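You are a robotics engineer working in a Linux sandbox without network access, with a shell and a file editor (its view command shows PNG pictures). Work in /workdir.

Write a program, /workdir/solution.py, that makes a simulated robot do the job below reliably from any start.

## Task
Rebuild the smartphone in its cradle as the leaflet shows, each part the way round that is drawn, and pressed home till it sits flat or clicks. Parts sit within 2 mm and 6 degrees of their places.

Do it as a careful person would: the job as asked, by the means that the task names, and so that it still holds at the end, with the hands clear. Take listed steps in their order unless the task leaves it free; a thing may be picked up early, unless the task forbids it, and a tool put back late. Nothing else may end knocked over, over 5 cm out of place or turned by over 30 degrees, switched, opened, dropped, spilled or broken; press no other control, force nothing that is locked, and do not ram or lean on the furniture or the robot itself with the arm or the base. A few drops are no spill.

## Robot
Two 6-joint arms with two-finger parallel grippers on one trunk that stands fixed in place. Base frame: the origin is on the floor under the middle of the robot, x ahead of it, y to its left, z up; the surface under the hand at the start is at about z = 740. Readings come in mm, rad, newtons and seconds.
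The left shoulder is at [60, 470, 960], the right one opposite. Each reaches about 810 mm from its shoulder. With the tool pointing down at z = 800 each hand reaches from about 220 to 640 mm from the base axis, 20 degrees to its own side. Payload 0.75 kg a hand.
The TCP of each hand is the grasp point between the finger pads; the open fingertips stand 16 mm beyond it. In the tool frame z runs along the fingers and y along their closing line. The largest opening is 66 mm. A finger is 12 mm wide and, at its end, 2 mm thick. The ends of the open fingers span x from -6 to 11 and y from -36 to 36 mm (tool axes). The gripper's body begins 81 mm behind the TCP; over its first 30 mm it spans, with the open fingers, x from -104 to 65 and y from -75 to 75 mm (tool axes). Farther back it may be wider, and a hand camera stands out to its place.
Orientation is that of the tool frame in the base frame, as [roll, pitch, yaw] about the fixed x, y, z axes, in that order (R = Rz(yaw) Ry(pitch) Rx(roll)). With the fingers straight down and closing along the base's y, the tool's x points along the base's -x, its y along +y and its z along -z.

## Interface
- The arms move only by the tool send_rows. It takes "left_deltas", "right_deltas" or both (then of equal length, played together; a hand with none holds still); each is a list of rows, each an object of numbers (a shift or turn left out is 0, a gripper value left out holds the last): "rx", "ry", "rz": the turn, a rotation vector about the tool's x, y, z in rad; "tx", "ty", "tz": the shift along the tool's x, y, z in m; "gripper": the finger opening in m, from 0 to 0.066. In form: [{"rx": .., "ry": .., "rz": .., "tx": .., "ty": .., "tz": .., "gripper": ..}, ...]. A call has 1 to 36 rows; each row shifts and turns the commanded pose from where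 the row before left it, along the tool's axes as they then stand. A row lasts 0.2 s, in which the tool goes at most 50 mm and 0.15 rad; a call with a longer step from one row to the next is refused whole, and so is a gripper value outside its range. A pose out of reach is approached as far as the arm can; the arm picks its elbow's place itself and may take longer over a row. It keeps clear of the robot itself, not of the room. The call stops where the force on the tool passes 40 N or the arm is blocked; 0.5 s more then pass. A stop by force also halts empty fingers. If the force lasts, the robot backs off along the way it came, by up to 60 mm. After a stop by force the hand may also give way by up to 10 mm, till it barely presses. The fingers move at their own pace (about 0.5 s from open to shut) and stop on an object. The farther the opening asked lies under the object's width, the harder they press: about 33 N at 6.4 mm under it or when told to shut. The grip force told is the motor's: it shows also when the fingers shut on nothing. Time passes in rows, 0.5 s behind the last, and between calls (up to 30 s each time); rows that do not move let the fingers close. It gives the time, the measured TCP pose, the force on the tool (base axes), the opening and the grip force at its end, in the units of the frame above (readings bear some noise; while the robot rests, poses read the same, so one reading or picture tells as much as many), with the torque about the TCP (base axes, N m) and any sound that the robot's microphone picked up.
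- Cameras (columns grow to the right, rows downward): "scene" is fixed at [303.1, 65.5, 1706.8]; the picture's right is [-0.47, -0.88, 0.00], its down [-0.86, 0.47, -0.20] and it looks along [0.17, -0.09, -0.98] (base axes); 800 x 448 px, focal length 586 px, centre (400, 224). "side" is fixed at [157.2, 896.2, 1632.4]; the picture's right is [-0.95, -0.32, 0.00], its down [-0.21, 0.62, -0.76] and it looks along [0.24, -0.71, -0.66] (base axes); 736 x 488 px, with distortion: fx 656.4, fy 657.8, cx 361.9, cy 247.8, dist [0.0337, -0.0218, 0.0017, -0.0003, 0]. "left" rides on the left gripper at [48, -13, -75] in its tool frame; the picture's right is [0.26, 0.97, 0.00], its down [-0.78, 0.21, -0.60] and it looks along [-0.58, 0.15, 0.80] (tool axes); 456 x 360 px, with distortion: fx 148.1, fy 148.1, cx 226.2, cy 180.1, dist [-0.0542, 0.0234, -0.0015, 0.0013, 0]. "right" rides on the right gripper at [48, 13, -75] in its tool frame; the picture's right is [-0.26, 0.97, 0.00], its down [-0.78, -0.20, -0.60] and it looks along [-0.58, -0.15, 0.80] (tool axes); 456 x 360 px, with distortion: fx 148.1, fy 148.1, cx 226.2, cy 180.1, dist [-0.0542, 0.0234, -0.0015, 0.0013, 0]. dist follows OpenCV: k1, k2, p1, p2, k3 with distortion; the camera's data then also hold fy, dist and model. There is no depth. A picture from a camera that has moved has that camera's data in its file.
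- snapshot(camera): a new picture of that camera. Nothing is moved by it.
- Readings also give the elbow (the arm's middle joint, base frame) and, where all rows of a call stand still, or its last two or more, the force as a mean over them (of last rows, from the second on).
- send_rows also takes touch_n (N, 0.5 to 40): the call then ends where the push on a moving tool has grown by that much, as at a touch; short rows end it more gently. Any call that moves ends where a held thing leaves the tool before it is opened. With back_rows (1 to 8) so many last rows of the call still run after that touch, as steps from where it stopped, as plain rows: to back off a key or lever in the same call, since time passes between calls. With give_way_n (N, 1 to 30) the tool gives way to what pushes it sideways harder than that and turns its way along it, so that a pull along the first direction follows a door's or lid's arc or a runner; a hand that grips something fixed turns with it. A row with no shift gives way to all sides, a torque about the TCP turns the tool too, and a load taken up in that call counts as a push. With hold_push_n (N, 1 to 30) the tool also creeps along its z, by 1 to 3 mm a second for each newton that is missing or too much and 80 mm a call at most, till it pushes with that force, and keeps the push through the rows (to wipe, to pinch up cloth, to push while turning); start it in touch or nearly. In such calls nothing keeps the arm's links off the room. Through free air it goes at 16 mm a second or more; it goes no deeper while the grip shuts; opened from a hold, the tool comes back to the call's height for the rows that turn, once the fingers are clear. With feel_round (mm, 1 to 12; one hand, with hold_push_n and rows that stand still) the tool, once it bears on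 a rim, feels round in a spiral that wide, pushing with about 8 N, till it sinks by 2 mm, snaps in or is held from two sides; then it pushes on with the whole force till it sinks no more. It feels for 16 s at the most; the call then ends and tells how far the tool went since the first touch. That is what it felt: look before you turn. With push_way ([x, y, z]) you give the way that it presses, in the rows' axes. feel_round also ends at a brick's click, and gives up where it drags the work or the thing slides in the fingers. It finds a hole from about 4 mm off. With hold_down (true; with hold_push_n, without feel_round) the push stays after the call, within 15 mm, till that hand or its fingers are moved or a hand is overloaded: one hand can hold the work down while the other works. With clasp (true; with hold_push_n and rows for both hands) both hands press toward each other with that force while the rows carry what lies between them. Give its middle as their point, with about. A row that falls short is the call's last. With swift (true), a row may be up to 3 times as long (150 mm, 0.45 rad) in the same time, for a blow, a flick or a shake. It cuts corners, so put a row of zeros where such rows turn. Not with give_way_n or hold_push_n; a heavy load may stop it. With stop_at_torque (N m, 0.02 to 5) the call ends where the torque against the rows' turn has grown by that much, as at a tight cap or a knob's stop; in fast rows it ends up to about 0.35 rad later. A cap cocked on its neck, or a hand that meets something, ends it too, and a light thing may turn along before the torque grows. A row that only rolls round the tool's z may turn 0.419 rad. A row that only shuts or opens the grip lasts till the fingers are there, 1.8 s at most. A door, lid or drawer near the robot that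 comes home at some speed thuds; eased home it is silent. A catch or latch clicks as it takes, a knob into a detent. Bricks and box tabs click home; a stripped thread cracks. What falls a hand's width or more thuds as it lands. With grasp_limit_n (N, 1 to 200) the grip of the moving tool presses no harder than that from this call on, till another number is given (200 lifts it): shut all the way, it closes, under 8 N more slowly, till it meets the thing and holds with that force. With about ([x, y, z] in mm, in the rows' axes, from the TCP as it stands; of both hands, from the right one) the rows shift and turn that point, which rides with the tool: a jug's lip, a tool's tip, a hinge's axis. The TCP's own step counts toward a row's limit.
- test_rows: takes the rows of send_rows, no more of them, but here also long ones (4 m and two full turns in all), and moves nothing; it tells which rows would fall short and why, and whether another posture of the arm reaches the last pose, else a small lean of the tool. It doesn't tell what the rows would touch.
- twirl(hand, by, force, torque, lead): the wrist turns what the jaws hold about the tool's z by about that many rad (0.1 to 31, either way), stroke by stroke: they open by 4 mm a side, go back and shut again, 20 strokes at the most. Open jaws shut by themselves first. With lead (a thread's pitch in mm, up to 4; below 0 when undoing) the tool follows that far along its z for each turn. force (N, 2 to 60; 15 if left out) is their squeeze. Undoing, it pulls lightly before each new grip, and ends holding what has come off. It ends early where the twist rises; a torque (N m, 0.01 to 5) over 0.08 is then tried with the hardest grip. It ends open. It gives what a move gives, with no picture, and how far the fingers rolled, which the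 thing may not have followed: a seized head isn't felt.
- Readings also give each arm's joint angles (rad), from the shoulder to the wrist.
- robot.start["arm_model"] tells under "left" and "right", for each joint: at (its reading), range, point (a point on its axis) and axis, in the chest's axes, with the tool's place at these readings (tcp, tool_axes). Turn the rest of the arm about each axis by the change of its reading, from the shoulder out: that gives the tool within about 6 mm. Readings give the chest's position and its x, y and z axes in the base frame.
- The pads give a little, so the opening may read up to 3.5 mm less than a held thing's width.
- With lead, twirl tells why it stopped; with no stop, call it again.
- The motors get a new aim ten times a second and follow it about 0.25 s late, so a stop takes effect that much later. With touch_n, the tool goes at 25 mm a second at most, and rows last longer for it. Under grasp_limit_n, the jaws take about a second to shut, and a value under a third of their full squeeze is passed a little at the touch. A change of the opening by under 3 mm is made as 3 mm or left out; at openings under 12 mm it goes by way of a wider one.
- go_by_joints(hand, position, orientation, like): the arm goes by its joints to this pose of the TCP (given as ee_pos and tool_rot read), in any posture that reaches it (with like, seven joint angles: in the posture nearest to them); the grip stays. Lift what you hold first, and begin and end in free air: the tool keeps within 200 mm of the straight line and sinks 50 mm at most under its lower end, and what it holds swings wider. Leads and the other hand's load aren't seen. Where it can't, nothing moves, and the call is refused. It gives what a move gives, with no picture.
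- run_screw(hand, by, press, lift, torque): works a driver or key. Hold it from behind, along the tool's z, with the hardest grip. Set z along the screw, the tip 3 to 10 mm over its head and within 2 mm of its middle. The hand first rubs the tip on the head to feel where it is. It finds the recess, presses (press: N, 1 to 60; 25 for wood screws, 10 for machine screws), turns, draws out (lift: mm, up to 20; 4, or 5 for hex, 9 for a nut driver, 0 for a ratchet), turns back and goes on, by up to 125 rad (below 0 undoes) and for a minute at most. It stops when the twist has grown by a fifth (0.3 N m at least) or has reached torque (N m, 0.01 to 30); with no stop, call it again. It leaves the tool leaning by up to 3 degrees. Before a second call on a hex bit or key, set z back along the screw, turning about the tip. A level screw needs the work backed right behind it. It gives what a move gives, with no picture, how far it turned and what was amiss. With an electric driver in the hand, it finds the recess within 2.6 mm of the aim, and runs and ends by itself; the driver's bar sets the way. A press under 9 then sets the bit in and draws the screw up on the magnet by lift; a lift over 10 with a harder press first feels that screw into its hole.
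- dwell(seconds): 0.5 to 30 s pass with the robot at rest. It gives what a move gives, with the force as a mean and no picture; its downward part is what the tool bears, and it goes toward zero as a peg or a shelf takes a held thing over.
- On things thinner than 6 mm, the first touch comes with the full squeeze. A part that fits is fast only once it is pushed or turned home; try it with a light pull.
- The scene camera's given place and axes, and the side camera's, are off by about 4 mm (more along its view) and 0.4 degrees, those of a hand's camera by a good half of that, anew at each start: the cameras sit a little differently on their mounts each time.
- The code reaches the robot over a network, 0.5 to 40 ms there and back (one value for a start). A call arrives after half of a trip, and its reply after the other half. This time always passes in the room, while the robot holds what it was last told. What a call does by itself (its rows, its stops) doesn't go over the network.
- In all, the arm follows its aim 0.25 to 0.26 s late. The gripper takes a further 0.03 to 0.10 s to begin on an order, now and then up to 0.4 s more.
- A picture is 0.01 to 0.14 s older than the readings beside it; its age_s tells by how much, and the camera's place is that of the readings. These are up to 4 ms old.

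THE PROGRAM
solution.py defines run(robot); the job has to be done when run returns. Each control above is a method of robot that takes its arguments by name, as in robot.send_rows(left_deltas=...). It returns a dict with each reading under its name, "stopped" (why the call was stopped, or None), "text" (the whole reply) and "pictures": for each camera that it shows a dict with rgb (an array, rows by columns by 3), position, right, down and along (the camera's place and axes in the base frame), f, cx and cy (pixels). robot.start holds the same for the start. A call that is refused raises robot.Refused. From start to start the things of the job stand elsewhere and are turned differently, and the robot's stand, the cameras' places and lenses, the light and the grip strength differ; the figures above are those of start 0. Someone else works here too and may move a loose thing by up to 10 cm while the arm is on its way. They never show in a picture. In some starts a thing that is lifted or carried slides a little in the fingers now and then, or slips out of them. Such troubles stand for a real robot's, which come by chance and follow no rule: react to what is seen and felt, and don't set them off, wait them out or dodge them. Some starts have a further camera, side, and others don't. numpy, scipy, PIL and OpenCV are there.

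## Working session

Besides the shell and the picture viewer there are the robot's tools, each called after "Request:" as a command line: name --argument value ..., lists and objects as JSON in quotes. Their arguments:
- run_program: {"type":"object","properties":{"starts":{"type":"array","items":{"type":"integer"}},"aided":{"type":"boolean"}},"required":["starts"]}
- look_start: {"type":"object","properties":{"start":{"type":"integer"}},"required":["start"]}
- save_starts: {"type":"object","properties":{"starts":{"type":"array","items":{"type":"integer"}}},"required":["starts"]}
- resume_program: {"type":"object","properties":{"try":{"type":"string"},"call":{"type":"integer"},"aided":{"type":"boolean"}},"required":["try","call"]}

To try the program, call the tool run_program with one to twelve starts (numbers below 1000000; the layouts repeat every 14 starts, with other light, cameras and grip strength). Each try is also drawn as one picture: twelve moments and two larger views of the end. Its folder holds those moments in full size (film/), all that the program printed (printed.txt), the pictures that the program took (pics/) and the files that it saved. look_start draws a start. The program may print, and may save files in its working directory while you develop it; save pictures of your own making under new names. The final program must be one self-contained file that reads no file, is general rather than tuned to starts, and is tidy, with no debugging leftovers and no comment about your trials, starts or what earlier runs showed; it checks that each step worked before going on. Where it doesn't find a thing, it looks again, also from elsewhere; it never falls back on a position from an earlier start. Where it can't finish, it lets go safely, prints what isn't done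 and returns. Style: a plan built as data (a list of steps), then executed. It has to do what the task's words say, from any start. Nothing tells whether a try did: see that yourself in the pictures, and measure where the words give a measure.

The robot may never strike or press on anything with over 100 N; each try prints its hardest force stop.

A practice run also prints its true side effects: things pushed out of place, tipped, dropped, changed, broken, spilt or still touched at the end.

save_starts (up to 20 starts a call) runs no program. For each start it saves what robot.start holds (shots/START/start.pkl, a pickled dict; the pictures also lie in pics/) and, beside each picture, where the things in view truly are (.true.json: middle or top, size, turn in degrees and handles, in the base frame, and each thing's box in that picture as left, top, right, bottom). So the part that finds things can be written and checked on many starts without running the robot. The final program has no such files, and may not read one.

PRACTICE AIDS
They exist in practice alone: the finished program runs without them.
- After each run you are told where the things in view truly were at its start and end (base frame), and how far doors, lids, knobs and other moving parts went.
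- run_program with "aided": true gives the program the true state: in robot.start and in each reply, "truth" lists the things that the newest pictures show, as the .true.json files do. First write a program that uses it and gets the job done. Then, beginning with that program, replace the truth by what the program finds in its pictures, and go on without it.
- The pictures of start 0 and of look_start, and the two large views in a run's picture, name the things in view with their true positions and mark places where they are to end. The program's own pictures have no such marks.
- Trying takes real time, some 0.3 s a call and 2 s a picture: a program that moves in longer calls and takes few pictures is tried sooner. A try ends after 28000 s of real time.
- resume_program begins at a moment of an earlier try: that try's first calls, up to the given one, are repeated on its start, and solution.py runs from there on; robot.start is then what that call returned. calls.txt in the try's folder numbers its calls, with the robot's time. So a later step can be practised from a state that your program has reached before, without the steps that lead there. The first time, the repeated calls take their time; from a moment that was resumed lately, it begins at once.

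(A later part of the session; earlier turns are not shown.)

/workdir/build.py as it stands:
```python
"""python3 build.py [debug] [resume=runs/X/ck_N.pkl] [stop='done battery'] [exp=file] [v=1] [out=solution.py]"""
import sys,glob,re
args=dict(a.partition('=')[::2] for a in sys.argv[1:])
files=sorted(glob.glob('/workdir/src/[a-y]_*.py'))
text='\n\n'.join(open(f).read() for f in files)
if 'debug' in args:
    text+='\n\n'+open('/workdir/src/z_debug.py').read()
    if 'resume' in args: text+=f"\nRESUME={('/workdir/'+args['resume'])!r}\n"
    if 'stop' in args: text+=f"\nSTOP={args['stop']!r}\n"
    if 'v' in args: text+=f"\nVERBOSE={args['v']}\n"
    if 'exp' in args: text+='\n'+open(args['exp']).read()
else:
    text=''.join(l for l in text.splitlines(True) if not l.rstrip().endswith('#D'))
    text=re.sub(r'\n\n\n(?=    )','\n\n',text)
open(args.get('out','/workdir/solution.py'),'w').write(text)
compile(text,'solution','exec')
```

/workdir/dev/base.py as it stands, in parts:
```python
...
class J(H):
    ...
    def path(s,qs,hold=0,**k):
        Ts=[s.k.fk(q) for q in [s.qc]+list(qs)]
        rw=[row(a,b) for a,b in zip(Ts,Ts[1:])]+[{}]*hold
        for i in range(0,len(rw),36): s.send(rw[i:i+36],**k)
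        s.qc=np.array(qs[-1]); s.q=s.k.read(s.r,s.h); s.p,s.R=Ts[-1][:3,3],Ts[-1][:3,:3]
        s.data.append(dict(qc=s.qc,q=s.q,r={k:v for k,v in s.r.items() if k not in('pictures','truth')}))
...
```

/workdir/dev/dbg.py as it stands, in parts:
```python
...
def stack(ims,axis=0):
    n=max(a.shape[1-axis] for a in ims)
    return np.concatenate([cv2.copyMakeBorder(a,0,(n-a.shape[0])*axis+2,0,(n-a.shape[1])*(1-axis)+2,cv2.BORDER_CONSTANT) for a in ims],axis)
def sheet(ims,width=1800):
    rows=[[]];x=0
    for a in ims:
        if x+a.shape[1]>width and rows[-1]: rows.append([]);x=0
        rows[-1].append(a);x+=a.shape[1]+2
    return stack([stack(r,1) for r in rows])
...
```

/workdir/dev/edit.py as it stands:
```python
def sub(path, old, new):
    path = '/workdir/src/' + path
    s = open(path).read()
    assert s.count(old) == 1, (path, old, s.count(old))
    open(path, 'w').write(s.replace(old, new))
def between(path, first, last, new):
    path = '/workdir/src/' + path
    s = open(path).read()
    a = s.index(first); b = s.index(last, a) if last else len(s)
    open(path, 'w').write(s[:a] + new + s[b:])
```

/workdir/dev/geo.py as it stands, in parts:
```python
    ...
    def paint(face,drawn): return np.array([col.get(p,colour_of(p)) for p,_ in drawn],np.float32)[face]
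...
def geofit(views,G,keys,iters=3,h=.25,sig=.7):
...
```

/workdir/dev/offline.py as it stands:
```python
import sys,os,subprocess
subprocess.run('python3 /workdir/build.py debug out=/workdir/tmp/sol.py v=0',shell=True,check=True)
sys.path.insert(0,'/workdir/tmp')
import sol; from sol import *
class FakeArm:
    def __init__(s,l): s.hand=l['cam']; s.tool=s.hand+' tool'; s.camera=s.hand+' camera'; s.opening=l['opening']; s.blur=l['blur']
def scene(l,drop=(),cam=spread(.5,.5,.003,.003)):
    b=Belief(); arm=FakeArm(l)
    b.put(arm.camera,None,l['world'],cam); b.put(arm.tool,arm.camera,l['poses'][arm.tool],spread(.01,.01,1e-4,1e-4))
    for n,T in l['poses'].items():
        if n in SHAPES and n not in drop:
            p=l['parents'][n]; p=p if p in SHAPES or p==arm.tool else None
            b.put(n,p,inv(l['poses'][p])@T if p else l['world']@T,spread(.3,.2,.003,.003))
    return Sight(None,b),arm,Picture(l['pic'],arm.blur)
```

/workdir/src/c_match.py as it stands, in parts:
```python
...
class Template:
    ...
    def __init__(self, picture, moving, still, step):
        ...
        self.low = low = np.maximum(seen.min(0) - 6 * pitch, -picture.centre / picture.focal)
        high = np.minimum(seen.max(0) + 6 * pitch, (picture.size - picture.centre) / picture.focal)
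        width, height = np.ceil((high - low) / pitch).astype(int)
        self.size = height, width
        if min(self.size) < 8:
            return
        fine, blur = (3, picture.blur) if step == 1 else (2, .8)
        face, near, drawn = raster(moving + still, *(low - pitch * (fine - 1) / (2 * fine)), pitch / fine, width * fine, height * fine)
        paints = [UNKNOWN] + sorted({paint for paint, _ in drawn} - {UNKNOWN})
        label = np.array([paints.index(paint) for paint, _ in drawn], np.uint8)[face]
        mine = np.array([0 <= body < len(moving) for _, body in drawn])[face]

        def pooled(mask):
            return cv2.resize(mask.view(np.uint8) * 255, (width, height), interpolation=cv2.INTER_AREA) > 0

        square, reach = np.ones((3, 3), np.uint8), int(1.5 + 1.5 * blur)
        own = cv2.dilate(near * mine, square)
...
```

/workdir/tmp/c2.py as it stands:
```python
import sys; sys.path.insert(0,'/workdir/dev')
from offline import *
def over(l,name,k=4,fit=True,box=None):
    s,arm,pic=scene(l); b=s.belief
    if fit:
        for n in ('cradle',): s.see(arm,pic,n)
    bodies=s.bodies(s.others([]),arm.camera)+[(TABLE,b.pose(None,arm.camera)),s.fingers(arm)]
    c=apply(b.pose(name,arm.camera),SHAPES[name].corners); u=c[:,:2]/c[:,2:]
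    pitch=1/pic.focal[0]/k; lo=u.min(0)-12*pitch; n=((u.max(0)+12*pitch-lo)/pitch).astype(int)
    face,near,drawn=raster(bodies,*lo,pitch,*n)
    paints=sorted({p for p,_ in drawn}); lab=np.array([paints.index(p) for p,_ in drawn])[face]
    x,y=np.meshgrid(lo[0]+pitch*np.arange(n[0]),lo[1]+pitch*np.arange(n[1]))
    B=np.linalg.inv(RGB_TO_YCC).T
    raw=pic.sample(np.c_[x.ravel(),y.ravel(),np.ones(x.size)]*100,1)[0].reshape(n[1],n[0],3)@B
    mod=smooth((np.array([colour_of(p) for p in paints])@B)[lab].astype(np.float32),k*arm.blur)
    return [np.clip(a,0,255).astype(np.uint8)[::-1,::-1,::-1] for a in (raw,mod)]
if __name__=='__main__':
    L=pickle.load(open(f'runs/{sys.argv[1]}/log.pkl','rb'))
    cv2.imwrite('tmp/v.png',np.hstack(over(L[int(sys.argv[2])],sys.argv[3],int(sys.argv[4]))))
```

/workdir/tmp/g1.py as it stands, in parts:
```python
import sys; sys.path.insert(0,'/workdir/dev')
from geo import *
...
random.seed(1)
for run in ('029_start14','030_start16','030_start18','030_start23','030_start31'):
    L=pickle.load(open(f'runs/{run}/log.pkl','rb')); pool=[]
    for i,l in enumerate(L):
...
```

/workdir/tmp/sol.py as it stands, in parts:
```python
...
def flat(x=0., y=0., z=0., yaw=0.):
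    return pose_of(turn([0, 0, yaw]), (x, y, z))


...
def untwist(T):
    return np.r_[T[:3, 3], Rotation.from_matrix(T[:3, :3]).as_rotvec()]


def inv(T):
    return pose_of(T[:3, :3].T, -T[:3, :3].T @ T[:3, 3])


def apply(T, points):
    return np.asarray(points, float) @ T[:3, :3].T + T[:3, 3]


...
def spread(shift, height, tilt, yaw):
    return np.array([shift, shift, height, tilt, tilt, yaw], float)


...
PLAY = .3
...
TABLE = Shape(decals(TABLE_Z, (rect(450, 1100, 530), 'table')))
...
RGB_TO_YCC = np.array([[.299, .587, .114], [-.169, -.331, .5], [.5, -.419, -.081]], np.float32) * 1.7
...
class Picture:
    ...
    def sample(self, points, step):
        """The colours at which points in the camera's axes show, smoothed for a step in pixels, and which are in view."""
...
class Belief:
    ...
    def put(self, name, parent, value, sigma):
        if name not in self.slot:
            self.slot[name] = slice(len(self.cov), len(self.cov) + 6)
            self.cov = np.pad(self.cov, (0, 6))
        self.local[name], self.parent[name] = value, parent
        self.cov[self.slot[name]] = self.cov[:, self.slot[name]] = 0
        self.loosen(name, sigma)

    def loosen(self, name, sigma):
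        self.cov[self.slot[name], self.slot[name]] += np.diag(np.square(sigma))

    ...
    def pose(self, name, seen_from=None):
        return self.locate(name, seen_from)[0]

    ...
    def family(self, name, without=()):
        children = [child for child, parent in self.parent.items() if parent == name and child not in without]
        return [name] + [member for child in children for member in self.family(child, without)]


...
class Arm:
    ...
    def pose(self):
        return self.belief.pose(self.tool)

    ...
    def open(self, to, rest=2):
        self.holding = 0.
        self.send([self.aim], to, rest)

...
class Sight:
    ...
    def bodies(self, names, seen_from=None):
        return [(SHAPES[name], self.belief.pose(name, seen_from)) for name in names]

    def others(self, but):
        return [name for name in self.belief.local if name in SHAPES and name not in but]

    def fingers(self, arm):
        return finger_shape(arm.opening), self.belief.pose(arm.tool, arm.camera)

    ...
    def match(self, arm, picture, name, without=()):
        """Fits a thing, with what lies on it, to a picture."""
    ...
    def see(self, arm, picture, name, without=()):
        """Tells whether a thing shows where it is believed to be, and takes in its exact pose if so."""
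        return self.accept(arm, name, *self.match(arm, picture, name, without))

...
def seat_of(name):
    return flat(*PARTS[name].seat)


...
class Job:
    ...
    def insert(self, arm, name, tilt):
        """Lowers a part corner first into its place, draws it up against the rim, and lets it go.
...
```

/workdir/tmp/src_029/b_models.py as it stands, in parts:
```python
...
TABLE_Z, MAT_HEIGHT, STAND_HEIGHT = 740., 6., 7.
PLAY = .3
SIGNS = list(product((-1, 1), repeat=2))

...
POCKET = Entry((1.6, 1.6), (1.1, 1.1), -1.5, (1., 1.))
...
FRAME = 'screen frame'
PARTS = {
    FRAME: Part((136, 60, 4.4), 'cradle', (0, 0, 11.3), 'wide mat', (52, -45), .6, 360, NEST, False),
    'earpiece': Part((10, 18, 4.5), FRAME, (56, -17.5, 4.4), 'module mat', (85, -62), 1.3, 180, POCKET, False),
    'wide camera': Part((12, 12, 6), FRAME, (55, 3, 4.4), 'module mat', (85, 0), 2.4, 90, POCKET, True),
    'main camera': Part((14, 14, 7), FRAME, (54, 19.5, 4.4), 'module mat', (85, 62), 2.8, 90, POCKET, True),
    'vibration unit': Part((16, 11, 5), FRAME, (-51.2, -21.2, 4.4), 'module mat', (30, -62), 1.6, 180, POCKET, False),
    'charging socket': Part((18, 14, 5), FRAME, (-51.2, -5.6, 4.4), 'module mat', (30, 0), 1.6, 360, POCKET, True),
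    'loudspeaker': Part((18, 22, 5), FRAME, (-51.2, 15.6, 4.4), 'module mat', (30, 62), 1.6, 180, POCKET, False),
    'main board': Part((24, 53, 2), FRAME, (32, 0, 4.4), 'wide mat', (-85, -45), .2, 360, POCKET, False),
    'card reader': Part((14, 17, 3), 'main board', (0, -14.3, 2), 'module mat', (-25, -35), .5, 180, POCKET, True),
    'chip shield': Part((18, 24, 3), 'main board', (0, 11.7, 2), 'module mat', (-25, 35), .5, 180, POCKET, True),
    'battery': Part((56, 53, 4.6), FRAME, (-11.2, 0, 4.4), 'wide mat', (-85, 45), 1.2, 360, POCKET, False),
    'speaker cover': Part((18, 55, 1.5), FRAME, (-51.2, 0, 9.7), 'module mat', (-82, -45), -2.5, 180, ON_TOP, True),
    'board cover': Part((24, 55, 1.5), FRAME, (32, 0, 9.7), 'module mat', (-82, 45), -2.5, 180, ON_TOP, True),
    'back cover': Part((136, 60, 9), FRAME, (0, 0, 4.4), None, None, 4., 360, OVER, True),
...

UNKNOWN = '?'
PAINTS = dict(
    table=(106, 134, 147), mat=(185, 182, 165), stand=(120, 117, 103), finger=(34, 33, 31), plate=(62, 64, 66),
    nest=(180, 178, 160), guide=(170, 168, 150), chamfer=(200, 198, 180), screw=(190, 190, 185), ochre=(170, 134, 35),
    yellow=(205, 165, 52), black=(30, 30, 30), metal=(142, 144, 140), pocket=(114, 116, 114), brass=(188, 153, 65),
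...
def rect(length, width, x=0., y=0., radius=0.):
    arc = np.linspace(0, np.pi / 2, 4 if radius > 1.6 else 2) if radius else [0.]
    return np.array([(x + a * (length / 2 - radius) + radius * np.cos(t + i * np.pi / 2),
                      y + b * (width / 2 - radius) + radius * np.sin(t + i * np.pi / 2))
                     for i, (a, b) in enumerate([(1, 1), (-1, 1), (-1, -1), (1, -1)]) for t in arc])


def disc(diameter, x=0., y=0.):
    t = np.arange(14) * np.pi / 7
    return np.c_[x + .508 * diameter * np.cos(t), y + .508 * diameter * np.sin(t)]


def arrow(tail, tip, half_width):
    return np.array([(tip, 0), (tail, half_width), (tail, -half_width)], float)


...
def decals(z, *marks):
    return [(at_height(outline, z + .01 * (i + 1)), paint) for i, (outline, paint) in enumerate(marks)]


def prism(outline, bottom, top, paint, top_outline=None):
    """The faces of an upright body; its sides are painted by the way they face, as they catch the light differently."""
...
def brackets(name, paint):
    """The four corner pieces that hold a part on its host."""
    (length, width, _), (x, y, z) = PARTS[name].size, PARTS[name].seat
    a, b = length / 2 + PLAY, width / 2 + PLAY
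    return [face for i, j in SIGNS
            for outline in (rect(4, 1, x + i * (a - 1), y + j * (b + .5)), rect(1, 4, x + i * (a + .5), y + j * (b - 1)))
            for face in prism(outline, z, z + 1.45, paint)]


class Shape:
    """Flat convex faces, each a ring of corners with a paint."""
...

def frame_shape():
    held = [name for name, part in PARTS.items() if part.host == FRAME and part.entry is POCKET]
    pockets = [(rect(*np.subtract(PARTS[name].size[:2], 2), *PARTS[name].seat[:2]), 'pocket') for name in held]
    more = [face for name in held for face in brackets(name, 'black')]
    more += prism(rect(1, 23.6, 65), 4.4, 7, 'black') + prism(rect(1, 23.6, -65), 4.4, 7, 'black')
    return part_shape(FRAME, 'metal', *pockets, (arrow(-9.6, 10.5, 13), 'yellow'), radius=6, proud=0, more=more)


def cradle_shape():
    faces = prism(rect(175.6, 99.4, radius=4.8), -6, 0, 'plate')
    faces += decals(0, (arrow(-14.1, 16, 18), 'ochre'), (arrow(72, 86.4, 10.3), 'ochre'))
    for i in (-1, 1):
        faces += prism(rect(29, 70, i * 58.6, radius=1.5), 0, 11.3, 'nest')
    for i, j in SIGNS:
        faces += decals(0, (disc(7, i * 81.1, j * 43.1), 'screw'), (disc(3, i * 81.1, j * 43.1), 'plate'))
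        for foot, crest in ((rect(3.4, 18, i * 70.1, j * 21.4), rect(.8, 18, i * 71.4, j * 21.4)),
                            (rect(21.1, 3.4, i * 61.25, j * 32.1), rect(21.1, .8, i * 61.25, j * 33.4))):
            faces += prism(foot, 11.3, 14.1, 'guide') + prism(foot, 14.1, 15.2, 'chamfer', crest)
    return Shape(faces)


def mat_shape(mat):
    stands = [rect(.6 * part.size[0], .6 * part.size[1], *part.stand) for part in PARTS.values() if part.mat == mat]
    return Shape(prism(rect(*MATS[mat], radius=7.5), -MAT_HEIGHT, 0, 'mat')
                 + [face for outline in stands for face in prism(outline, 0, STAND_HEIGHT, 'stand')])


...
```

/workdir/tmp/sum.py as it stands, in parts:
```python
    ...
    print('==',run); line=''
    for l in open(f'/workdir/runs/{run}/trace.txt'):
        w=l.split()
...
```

```bash
cd /workdir && cp -r src tmp/src_030 && python3 - <<'E'
import sys; sys.path.insert(0,'dev')
from edit import *
f='b_models.py'
sub(f,"PLAY = .3\n","PLAY, RIM = .37, 1.5\n")
sub(f,"(0, 0, 11.3), 'wide mat'","(0, 0, 11.85), 'wide mat'")
sub(f,"(56, -17.5, 4.4)","(55.8, -17.5, 4.4)")
sub(f,"(55, 3, 4.4)","(54.8, 3, 4.4)")
sub(f,"(54, 19.5, 4.4)","(53.8, 19.5, 4.4)")
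sub(f,"(-51.2, -21.2, 4.4)","(-51.6, -21.2, 4.4)")
sub(f,"(-51.2, -5.6, 4.4)","(-51.6, -5.55, 4.4)")
sub(f,"(-51.2, 15.6, 4.4)","(-51.6, 15.6, 4.4)")
sub(f,"(32, 0, 4.4)","(31.6, 0, 4.4)")
sub(f,"(-11.2, 0, 4.4)","(-11.5, 0, 4.4)")
sub(f,"(-51.2, 0, 9.7)","(-51.6, 0, 9.7)")
sub(f,"(32, 0, 9.7)","(31.6, 0, 9.7)")
sub(f,"z, z + 1.45, paint","z, z + RIM, paint")
sub(f,"nest=(180, 178, 160), guide=(170, 168, 150), chamfer=(200, 198, 180), ","nest=(180, 178, 160), ")
between(f,"def frame_shape():","def mat_shape",'''def frame_shape():
    held = [name for name, part in PARTS.items() if part.host == FRAME and part.entry is POCKET]
    pockets = [(rect(*np.subtract(PARTS[name].size[:2], 2), *PARTS[name].seat[:2]), 'pocket') for name in held]
    outline = rect(136, 59.6, radius=6)
    return Shape(prism(outline, 0, 2.6, 'chip')[1:] + prism(outline, 2.6, 4.4, 'metal')
                 + decals(4.4, *pockets) + decals(4.6, (arrow(-10, 10.2, 13), 'yellow'))
                 + [face for name in held for face in brackets(name, 'black')]
                 + [face for i in (-1, 1) for face in prism(rect(1.07, 23.6, i * 65.4), 4.4, 6.6, 'black')])


def cradle_shape():
    faces = prism(rect(175.3, 99.35, radius=4.8), -5.5, 0, 'plate')
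    faces += decals(0, (arrow(-14.1, 16, 18), 'ochre'), (arrow(72, 86.4, 10.3), 'ochre'))
    for i in (-1, 1):
        faces += prism(rect(29.5, 70.5, i * 58.6), 0, 11.85, 'nest')
    for i, j in SIGNS:
        faces += decals(1.35, (disc(7.1, i * 80.6, j * 42.75), 'screw'), (disc(3.1, i * 80.6, j * 42.75), 'plate'))
        for guide in (rect(3.4, 18, i * 70.1, j * 21.4), rect(21.1, 3.4, i * 61.25, j * 32.1)):
            faces += prism(guide, 11.85, 15.2, 'nest')
    return Shape(faces)


''')
sub('c_match.py',"        paints = [UNKNOWN] + sorted(","        drawn = [(UNKNOWN if step == 1 and paint.startswith(SHADOWY) else paint, body) for paint, body in drawn]\n        paints = [UNKNOWN] + sorted(")
sub(f,"UNKNOWN = '?'\n","UNKNOWN, SHADOWY = '?', 'nest'\n")
E
cat > tmp/g2.py <<'E'
import sys; sys.path.insert(0,'/workdir/dev')
from geo import *
import functools, random, re
def homes(run):
    """picture numbers in which each part lies accepted in its seat"""
    state,since,out=set(),{},{}
    for l in open(f'runs/{run}/trace.txt'):
        if l.startswith('  picture'): n=int(l.split()[1]); out[n]=set(state); last=n
        m=re.match(r'CK \d+ (done|held) (.*) t=',l)
        if m and m[1]=='done':
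            state.add(m[2])
            for k in range(last-2,last+1): out[k].add(m[2])
        if m and m[1]=='held': state.discard(m[2])
    return out
def collect():
    V=[]
    for run,upto in (('029_start14',999),('030_start16',999),('030_start18',999),('030_start23',70),('030_start31',999)):
        L=pickle.load(open(f'runs/{run}/log.pkl','rb')); H=homes(run)
        for i,l in enumerate(L[:upto]):
            if FRAME not in H[i]: continue
            c=inv(l['poses']['cradle'])[:3,3]
            if np.hypot(*c[:2])>160: continue
            s,arm,pic=scene(l); b=s.belief
            for n in H[i]:
                o=untwist(inv(seat_of(n))@b.local[n])
                if b.parent[n]==PARTS[n].host: b.put(n,PARTS[n].host,seat_of(n)@flat(*np.clip(o[:2],-.3,.3),0,o[5]),spread(.3,.001,1e-5,.02 if n!=FRAME else .003))
            loose=[n for n in PARTS if n!=FRAME and n in b.local and b.parent[n] in PARTS]
            b.loosen(arm.camera,spread(1,1,.005,.005))
            ok=s.see(arm,pic,'cradle',[FRAME]) and s.see(arm,pic,FRAME,loose) and s.see(arm,pic,'cradle',loose)
            if ok: V.append(dict(run=run,i=i,home=H[i],l={**l,'poses':{n:b.pose(n,arm.camera) for n in b.local},'world':b.pose(arm.camera)}))
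        print(run,len(V),flush=True)
    pickle.dump(V,open('tmp/seated.pkl','wb'))
if __name__=='__main__': sol.VERBOSE=-1; collect()
E
time python3 tmp/g2.py
```

```text
029_start14 126
030_start16 251
030_start18 318
030_start23 366
030_start31 545
real	2m40.299s
user	2m38.894s
sys	0m1.268s
```

```bash
cd /workdir && cat > tmp/g3.py <<'E'
import sys; sys.path.insert(0,'/workdir/dev')
from geo import *
import functools, random
sol.VERBOSE=-1
V=pickle.load(open('tmp/seated.pkl','rb'))
def R(k,l,w,x=0,y=0,r=0): return ('r',k,l,w,x,y,r)
SPEC={
'main camera':(dict(d1=11.2,d2=9.55,d3=4.3),lambda G:['brass',(disc(G['d1']),'ring'),(disc(G['d2']),'lens'),(disc(G['d3']),'iris')]),
'wide camera':(dict(d1=9.75,d2=7.85,d3=3.7),lambda G:['charcoal',(disc(G['d1']),'ring'),(disc(G['d2']),'lens'),(disc(G['d3']),'iris')]),
'earpiece':(dict(a=3.7,b=12.7),lambda G:['red',(rect(G['a'],G['b'],radius=1.2),'slot')]),
'loudspeaker':(dict(a=12.3,b=16.4,c=8,d=12.15),lambda G:['charcoal',(rect(G['a'],G['b'],radius=2.5),'ring'),(rect(G['c'],G['d'],radius=2),'cone')]),
'charging socket':(dict(a=8.1,b=9.1,x=-4.5,c=4,cx=4.65,cy=3,x1=5.8,x2=3.3,y1=-3.5),lambda G:['blue',(rect(G['a'],G['b'],G['x']),'tin'),(rect(G['c'],G['c'],G['cx'],G['cy']),'chip'),(rect(1.2,2.4,G['x1'],G['y1']),'tin'),(rect(1.2,2.4,G['x2'],G['y1']),'tin')]),
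'vibration unit':(dict(a=10.8,b=5.8),lambda G:['silver',(rect(G['a'],G['b']),'orange')]),
'chip shield':(dict(d=1.4,x=4,y=7),lambda G:['copper',*[(disc(G['d'],x*G['x'],y*G['y']),'dot') for x in (-1,1) for y in (-1,0,1)]]),
'card reader':(dict(a=7.9,b=9.9),lambda G:['white',(rect(G['a'],G['b'],radius=1),'gold'),(rect(G['a'],.4),'dot')]),
'board cover':(dict(a=1.65,b=18,x=6,y=14),lambda G:['grey',(rect(G['a'],G['b'],G['x'],-G['y']),'gold'),(rect(G['a'],G['b'],-G['x'],G['y']),'gold')]),
'speaker cover':(dict(a=1.65,b=18,x=4.5,y=14),lambda G:['charcoal',(rect(G['a'],G['b'],G['x'],-G['y']),'gold'),(rect(G['a'],G['b'],-G['x'],G['y']),'gold')]),
'main board':(dict(a=9,ax=1,ay=14.7,b=6,c=5,bx=3,by=4.9,gx=3.6,gy0=-16.55,gy1=-12.05,shy=11.7,rey=-14.3,bh=1.5),lambda G:['green',(rect(G['a'],G['a'],G['ax'],G['ay']),'chip'),(rect(G['b'],G['c'],G['bx'],G['by']),'chip'),(rect(2.2,1.2,-3.9,7.9),'white'),(rect(1.2,2.2,-3.9,4.9),'white'),*[(rect(1.8,3,x*G['gx'],y),'gold') for x in (-1,0,1) for y in (G['gy0'],G['gy1'])]]),
'battery':(dict(a=9.5,b=51,x=22.3),lambda G:['charcoal',(rect(G['a'],G['b'],G['x']),'band'),(rect(36,45,-6),UNKNOWN)]),
'back cover':(dict(a=17.5,b=33,x=54,y=11.7,d1=13,d2=10.6,x1=54,y1=19.5,e1=11,e2=8.6,x2=54,y2=3),lambda G:['teal',(rect(G['a'],G['b'],G['x'],G['y'],radius=4),'island'),(disc(G['d1'],G['x1'],G['y1']),'ring'),(disc(G['d2'],G['x1'],G['y1']),'lens'),(disc(G['e1'],G['x2'],G['y2']),'ring'),(disc(G['e2'],G['x2'],G['y2']),'lens'),(rect(7,30,-42),UNKNOWN)]),
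}
def brk(size,x,y,z,h,paint):
    a,b=size[0]/2+PLAY,size[1]/2+PLAY
    return [f for i,j in SIGNS for o in (rect(4,1,x+i*(a-1),y+j*(b+.5)),rect(1,4,x+i*(a+.5),y+j*(b-1))) for f in prism(o,z,z+h,paint)]
def visible(v,name):
    l=v['l']; P=l['parents']
    if name not in v['home']: return False
    if any(p==l['cam']+' tool' for n,p in P.items() if n in PARTS): return False
    over={'main board':['card reader','chip shield'],'card reader':['board cover'],'chip shield':['board cover'],**{n:['speaker cover'] for n in ('vibration unit','charging socket','loudspeaker')}}.get(name,[])
    if any(P.get(o) in PARTS for o in over+(['back cover'] if name!='back cover' else [])): return False
    p=l['poses'][name][:3,3]
    return np.linalg.norm(p)<175 and abs(p[0]/p[2])<1.2 and abs(p[1]/p[2])<1.0
def fit(name,n=30):
    g,marks=SPEC[name]; l,w,h=PARTS[name].size
    G=dict(L=l,W=w,H=h,proud=0 if name=='main board' else .25,z=0,**g)
    def build(G,own):
        paint,*m=marks(G); rad={'back cover':6,'board cover':1,'speaker cover':1}.get(name,0)
        more=brk(PARTS['chip shield'].size,0,G['shy'],G['H'],G['bh'],'clip')+brk(PARTS['card reader'].size,0,G['rey'],G['H'],G['bh'],'black') if name=='main board' else []
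        return [(Shape(prism(rect(G['L'],G['W'],radius=rad),0,G['H'],paint)+decals(G['H']+max(G['proud'],0),*m)+more) if G['proud']>=0 else
                 Shape(prism(rect(G['L'],G['W'],radius=rad),0,G['H'],paint)+decals(G['H'],*m)+more),flat(own['x'],own['y'],G['z'],own['yaw']/max(l,w)*2))]
    pool=[v for v in V if visible(v,name)]; random.seed(2); pool=random.sample(pool,min(n,len(pool))); views=[]
    for v in pool:
        s,arm,pic=scene(v['l']); b=s.belief; T=b.pose(PARTS[name].host,arm.camera)@seat_of(name)
        o=untwist(inv(T)@b.pose(name,arm.camera))
        still=s.bodies(s.others(b.family(name)),arm.camera)+[(TABLE,b.pose(None,arm.camera)),s.fingers(arm)]
        sg=.15 if PARTS[name].clicks else .3
        views.append(dict(pic=pic,T=T@flat(yaw=o[5]),still=still,build=build,own=dict(x=0.,y=0.,yaw=0.),own_sig=dict(x=sg,y=sg,yaw=.5),sig=[.05,.05,.1,.002,.002,.001],run=v['run']))
    print('==',name,len(views))
    geofit(views,G,[k for k in G if k!='z' and not(k=='proud' and name=='main board')],3,h=.2)
    print('  own',np.mean([list(v['own'].values()) for v in views],0)[:2],np.std([list(v['own'].values()) for v in views],0)[:2])
if __name__=='__main__':
    for name in sys.argv[1:] or SPEC: fit(name)
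E
time python3 tmp/g3.py | grep -v '^[01] rms'
```

```text
== main camera 30
2 rms 13.81 maxd 0.05
L=14.31(+0.31±0.05), W=13.94(-0.06±0.05), H=6.89(-0.11±0.07), proud=0.61(+0.36±0.06), d1=11.22(+0.02±0.06), d2=9.32(-0.23±0.03), d3=4.21(-0.09±0.09)
  own [-0.02  0.05] [0.1  0.07]
== wide camera 30
2 rms 15.13 maxd 0.07
L=11.80(-0.20±0.07), W=12.48(+0.48±0.07), H=5.99(-0.01±0.10), proud=0.39(+0.14±0.09), d1=9.79(+0.04±0.03), d2=7.79(-0.06±0.03), d3=3.76(+0.06±0.09)
  own [ 0.05 -0.  ] [0.06 0.05]
== earpiece 30
2 rms 10.48 maxd 0.01
L=9.88(-0.12±0.04), W=18.09(+0.09±0.05), H=4.46(-0.04±0.07), proud=0.39(+0.14±0.05), a=3.66(-0.04±0.04), b=12.68(-0.02±0.08)
  own [ 0.07 -0.07] [0.19 0.1 ]
== loudspeaker 30
2 rms 15.38 maxd 0.09
L=17.74(-0.26±0.05), W=22.49(+0.49±0.07), H=5.00(-0.00±0.09), proud=0.30(+0.05±0.07), a=12.34(+0.04±0.03), b=16.40(+0.00±0.04), c=7.94(-0.06±0.04), d=11.95(-0.20±0.05)
  own [-0.03 -0.15] [0.19 0.13]
== charging socket 30
2 rms 17.71 maxd 0.05
L=18.03(+0.03±0.07), W=14.24(+0.24±0.06), H=5.18(+0.18±0.07), proud=0.17(-0.08±0.07), a=8.25(+0.15±0.05), b=9.21(+0.11±0.05), x=-4.54(-0.04±0.03), c=3.70(-0.30±0.07), cx=4.64(-0.01±0.07), cy=2.98(-0.02±0.06), x1=5.62(-0.18±0.07), x2=3.06(-0.24±0.06), y1=-3.57(-0.07±0.06)
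  own [ 0.01 -0.02] [0.1  0.05]
== vibration unit 30
2 rms 18.35 maxd 0.03
L=15.85(-0.15±0.06), W=10.69(-0.31±0.06), H=5.28(+0.28±0.11), proud=0.22(-0.03±0.09), a=10.65(-0.15±0.08), b=5.66(-0.14±0.06)
  own [-0.01 -0.03] [0.19 0.19]
== chip shield 30
2 rms 12.85 maxd 0.07
L=18.30(+0.30±0.04), W=24.09(+0.09±0.04), H=2.48(-0.52±0.06), proud=0.40(+0.15±0.07), d=1.52(+0.12±0.03), x=4.00(-0.00±0.04), y=7.00(+0.00±0.04)
  own [-0.06 -0.16] [0.07 0.12]
== card reader 30
2 rms 9.55 maxd 0.02
L=14.09(+0.09±0.03), W=17.07(+0.07±0.03), H=2.66(-0.34±0.05), proud=0.20(-0.05±0.04), a=7.98(+0.08±0.04), b=10.04(+0.14±0.05)
  own [0.06 0.09] [0.15 0.14]
== board cover 30
2 rms 10.67 maxd 0.04
L=24.19(+0.19±0.02), W=55.01(+0.01±0.04), H=1.49(-0.01±0.04), proud=0.44(+0.19±0.02), a=1.64(-0.01±0.02), b=17.88(-0.12±0.08), x=5.99(-0.01±0.01), y=13.94(-0.06±0.04)
  own [ 0.12 -0.03] [0.2  0.07]
== speaker cover 14
2 rms 19.40 maxd 0.05
L=18.16(+0.16±0.08), W=54.88(-0.12±0.12), H=1.01(-0.49±0.10), proud=0.69(+0.44±0.09), a=1.71(+0.06±0.03), b=18.12(+0.12±0.12), x=4.44(-0.06±0.03), y=13.96(-0.04±0.06)
  own [ 0.08 -0.03] [0.05 0.04]
== main board 8
2 rms 8.99 maxd 0.03
L=23.91(-0.09±0.05), W=52.68(-0.32±0.07), H=2.24(+0.24±0.07), a=8.72(-0.28±0.08), ax=0.96(-0.04±0.07), ay=14.90(+0.21±0.07), b=5.74(-0.26±0.16), c=4.74(-0.26±0.15), bx=2.97(-0.03±0.09), by=4.87(-0.03±0.08), gx=3.49(-0.11±0.03), gy0=-16.00(+0.55±0.06), gy1=-11.52(+0.53±0.06), shy=11.45(-0.25±0.10), rey=-14.04(+0.26±0.05), bh=0.75(-0.75±0.07)
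  own [ 0.28 -0.04] [0.1  0.14]
== battery 30
2 rms 14.65 maxd 0.35
L=57.63(+1.63±0.06), W=53.27(+0.27±0.04), H=4.07(-0.53±0.08), proud=0.58(+0.33±0.08), a=9.42(-0.08±0.02), b=51.45(+0.45±0.05), x=22.15(-0.15±0.04)
  own [ 0.11 -0.04] [0.35 0.13]
== back cover 1
2 rms 7.22 maxd 0.13
L=136.27(+0.27±0.39), W=59.59(-0.41±0.13), H=9.09(+0.09±0.14), proud=0.60(+0.35±0.20), a=16.60(-0.90±0.12), b=31.87(-1.13±0.16), x=53.91(-0.09±0.19), y=11.48(-0.22±0.15), d1=12.01(-0.99±0.11), d2=9.30(-1.30±0.11), x1=54.21(+0.21±0.19), y1=19.69(+0.19±0.14), e1=10.37(-0.63±0.10), e2=8.37(-0.23±0.11), x2=54.19(+0.19±0.19), y2=3.15(+0.15±0.14)
  own [ 0.05 -0.01] [0. 0.]
real	0m40.848s
user	1m10.230s
sys	0m2.247s
```

```bash
cd /workdir && cat > tmp/c3.py <<'E'
import sys; sys.path.insert(0,'/workdir/dev')
from c2 import *
import dbg
L=pickle.load(open('runs/029_start14/log.pkl','rb'))
bat=[i for i,l in enumerate(L) if l['parents'].get('battery')==FRAME]
ims=[np.hstack(over(L[i],'back cover',3)) for i in (len(L)-3,len(L)-2,len(L)-1)]+[np.hstack(over(L[i],'battery',4)) for i in bat[1:3]]
cv2.imwrite('tmp/v.png',dbg.sheet(ims,1900))
E
python3 tmp/c3.py
```

```text
(no output)
```

View /workdir/tmp/v.png

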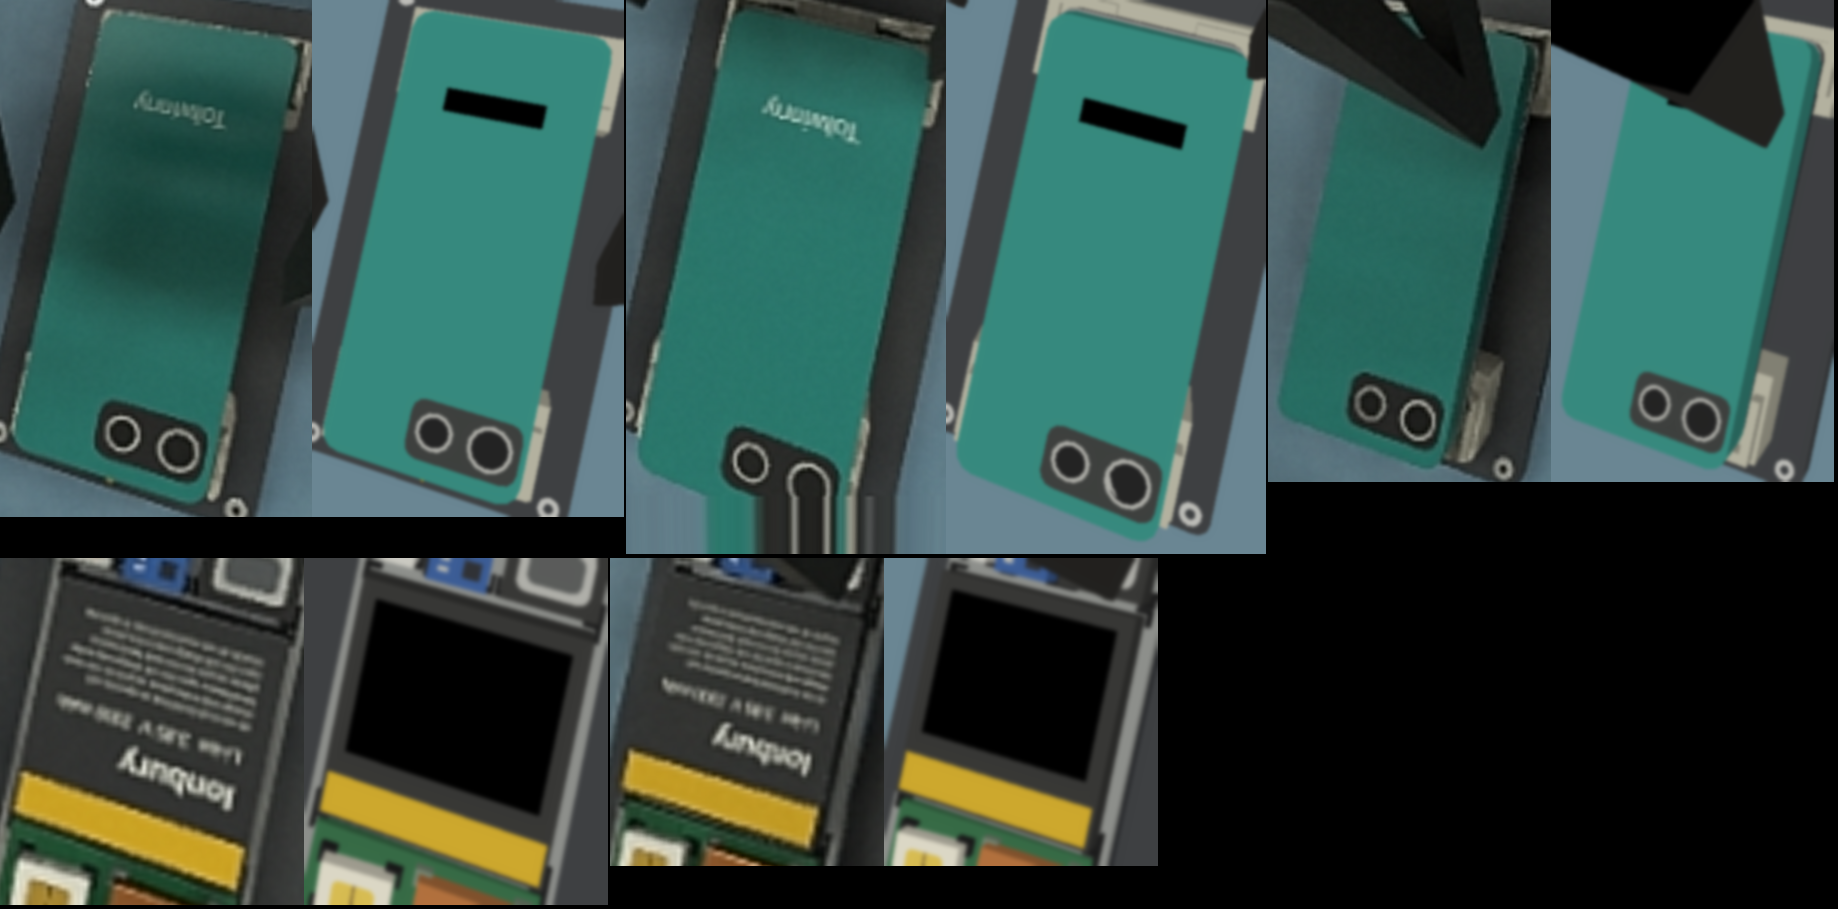

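```bash
cd /workdir && cat > tmp/c4.py <<'E'
import sys; sys.path.insert(0,'/workdir/dev')
from offline import *
import dbg
sol.VERBOSE=-1
def top(l,name,k=6,z=None):
    s,arm,pic=scene(l); b=s.belief; b.loosen(name,spread(.5,.3,.005,.01)); s.see(arm,pic,name)
    L,W,H=PARTS[name].size
    y,x=np.meshgrid(np.arange(W/2+4,-W/2-4,-1/k),np.arange(L/2+4,-L/2-4,-1/k))
    p=apply(b.pose(name,arm.camera),np.c_[x.ravel(),y.ravel(),np.full(x.size,H+.3)])
    return np.clip(pic.sample(p,1)[0].reshape(*x.shape,3)@np.linalg.inv(RGB_TO_YCC).T,0,255).astype(np.uint8)[...,::-1]
if __name__=='__main__':
  ims=[];ims2=[]
  for run in ('029_start14','030_start16','030_start31','022_start19','022_start3'):
    L=pickle.load(open(f'runs/{run}/log.pkl','rb'))
    for name,out,k in (('battery',ims,6),('back cover',ims2,4)):
        c=[l for l in L if name in l['poses'] and l['parents'][name] in (None,'wide mat') and abs(l['poses'][name][0,3])<50 and abs(l['poses'][name][1,3])<70]
        if c: out.append(top(min(c[1:] or c,key=lambda l:np.linalg.norm(l['poses'][name][:3,3])),name,k))
  cv2.imwrite('tmp/v.png',dbg.stack([dbg.stack(ims,1),dbg.stack(ims2,1)]))
E
python3 tmp/c4.py
```

```text
(no output)
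```

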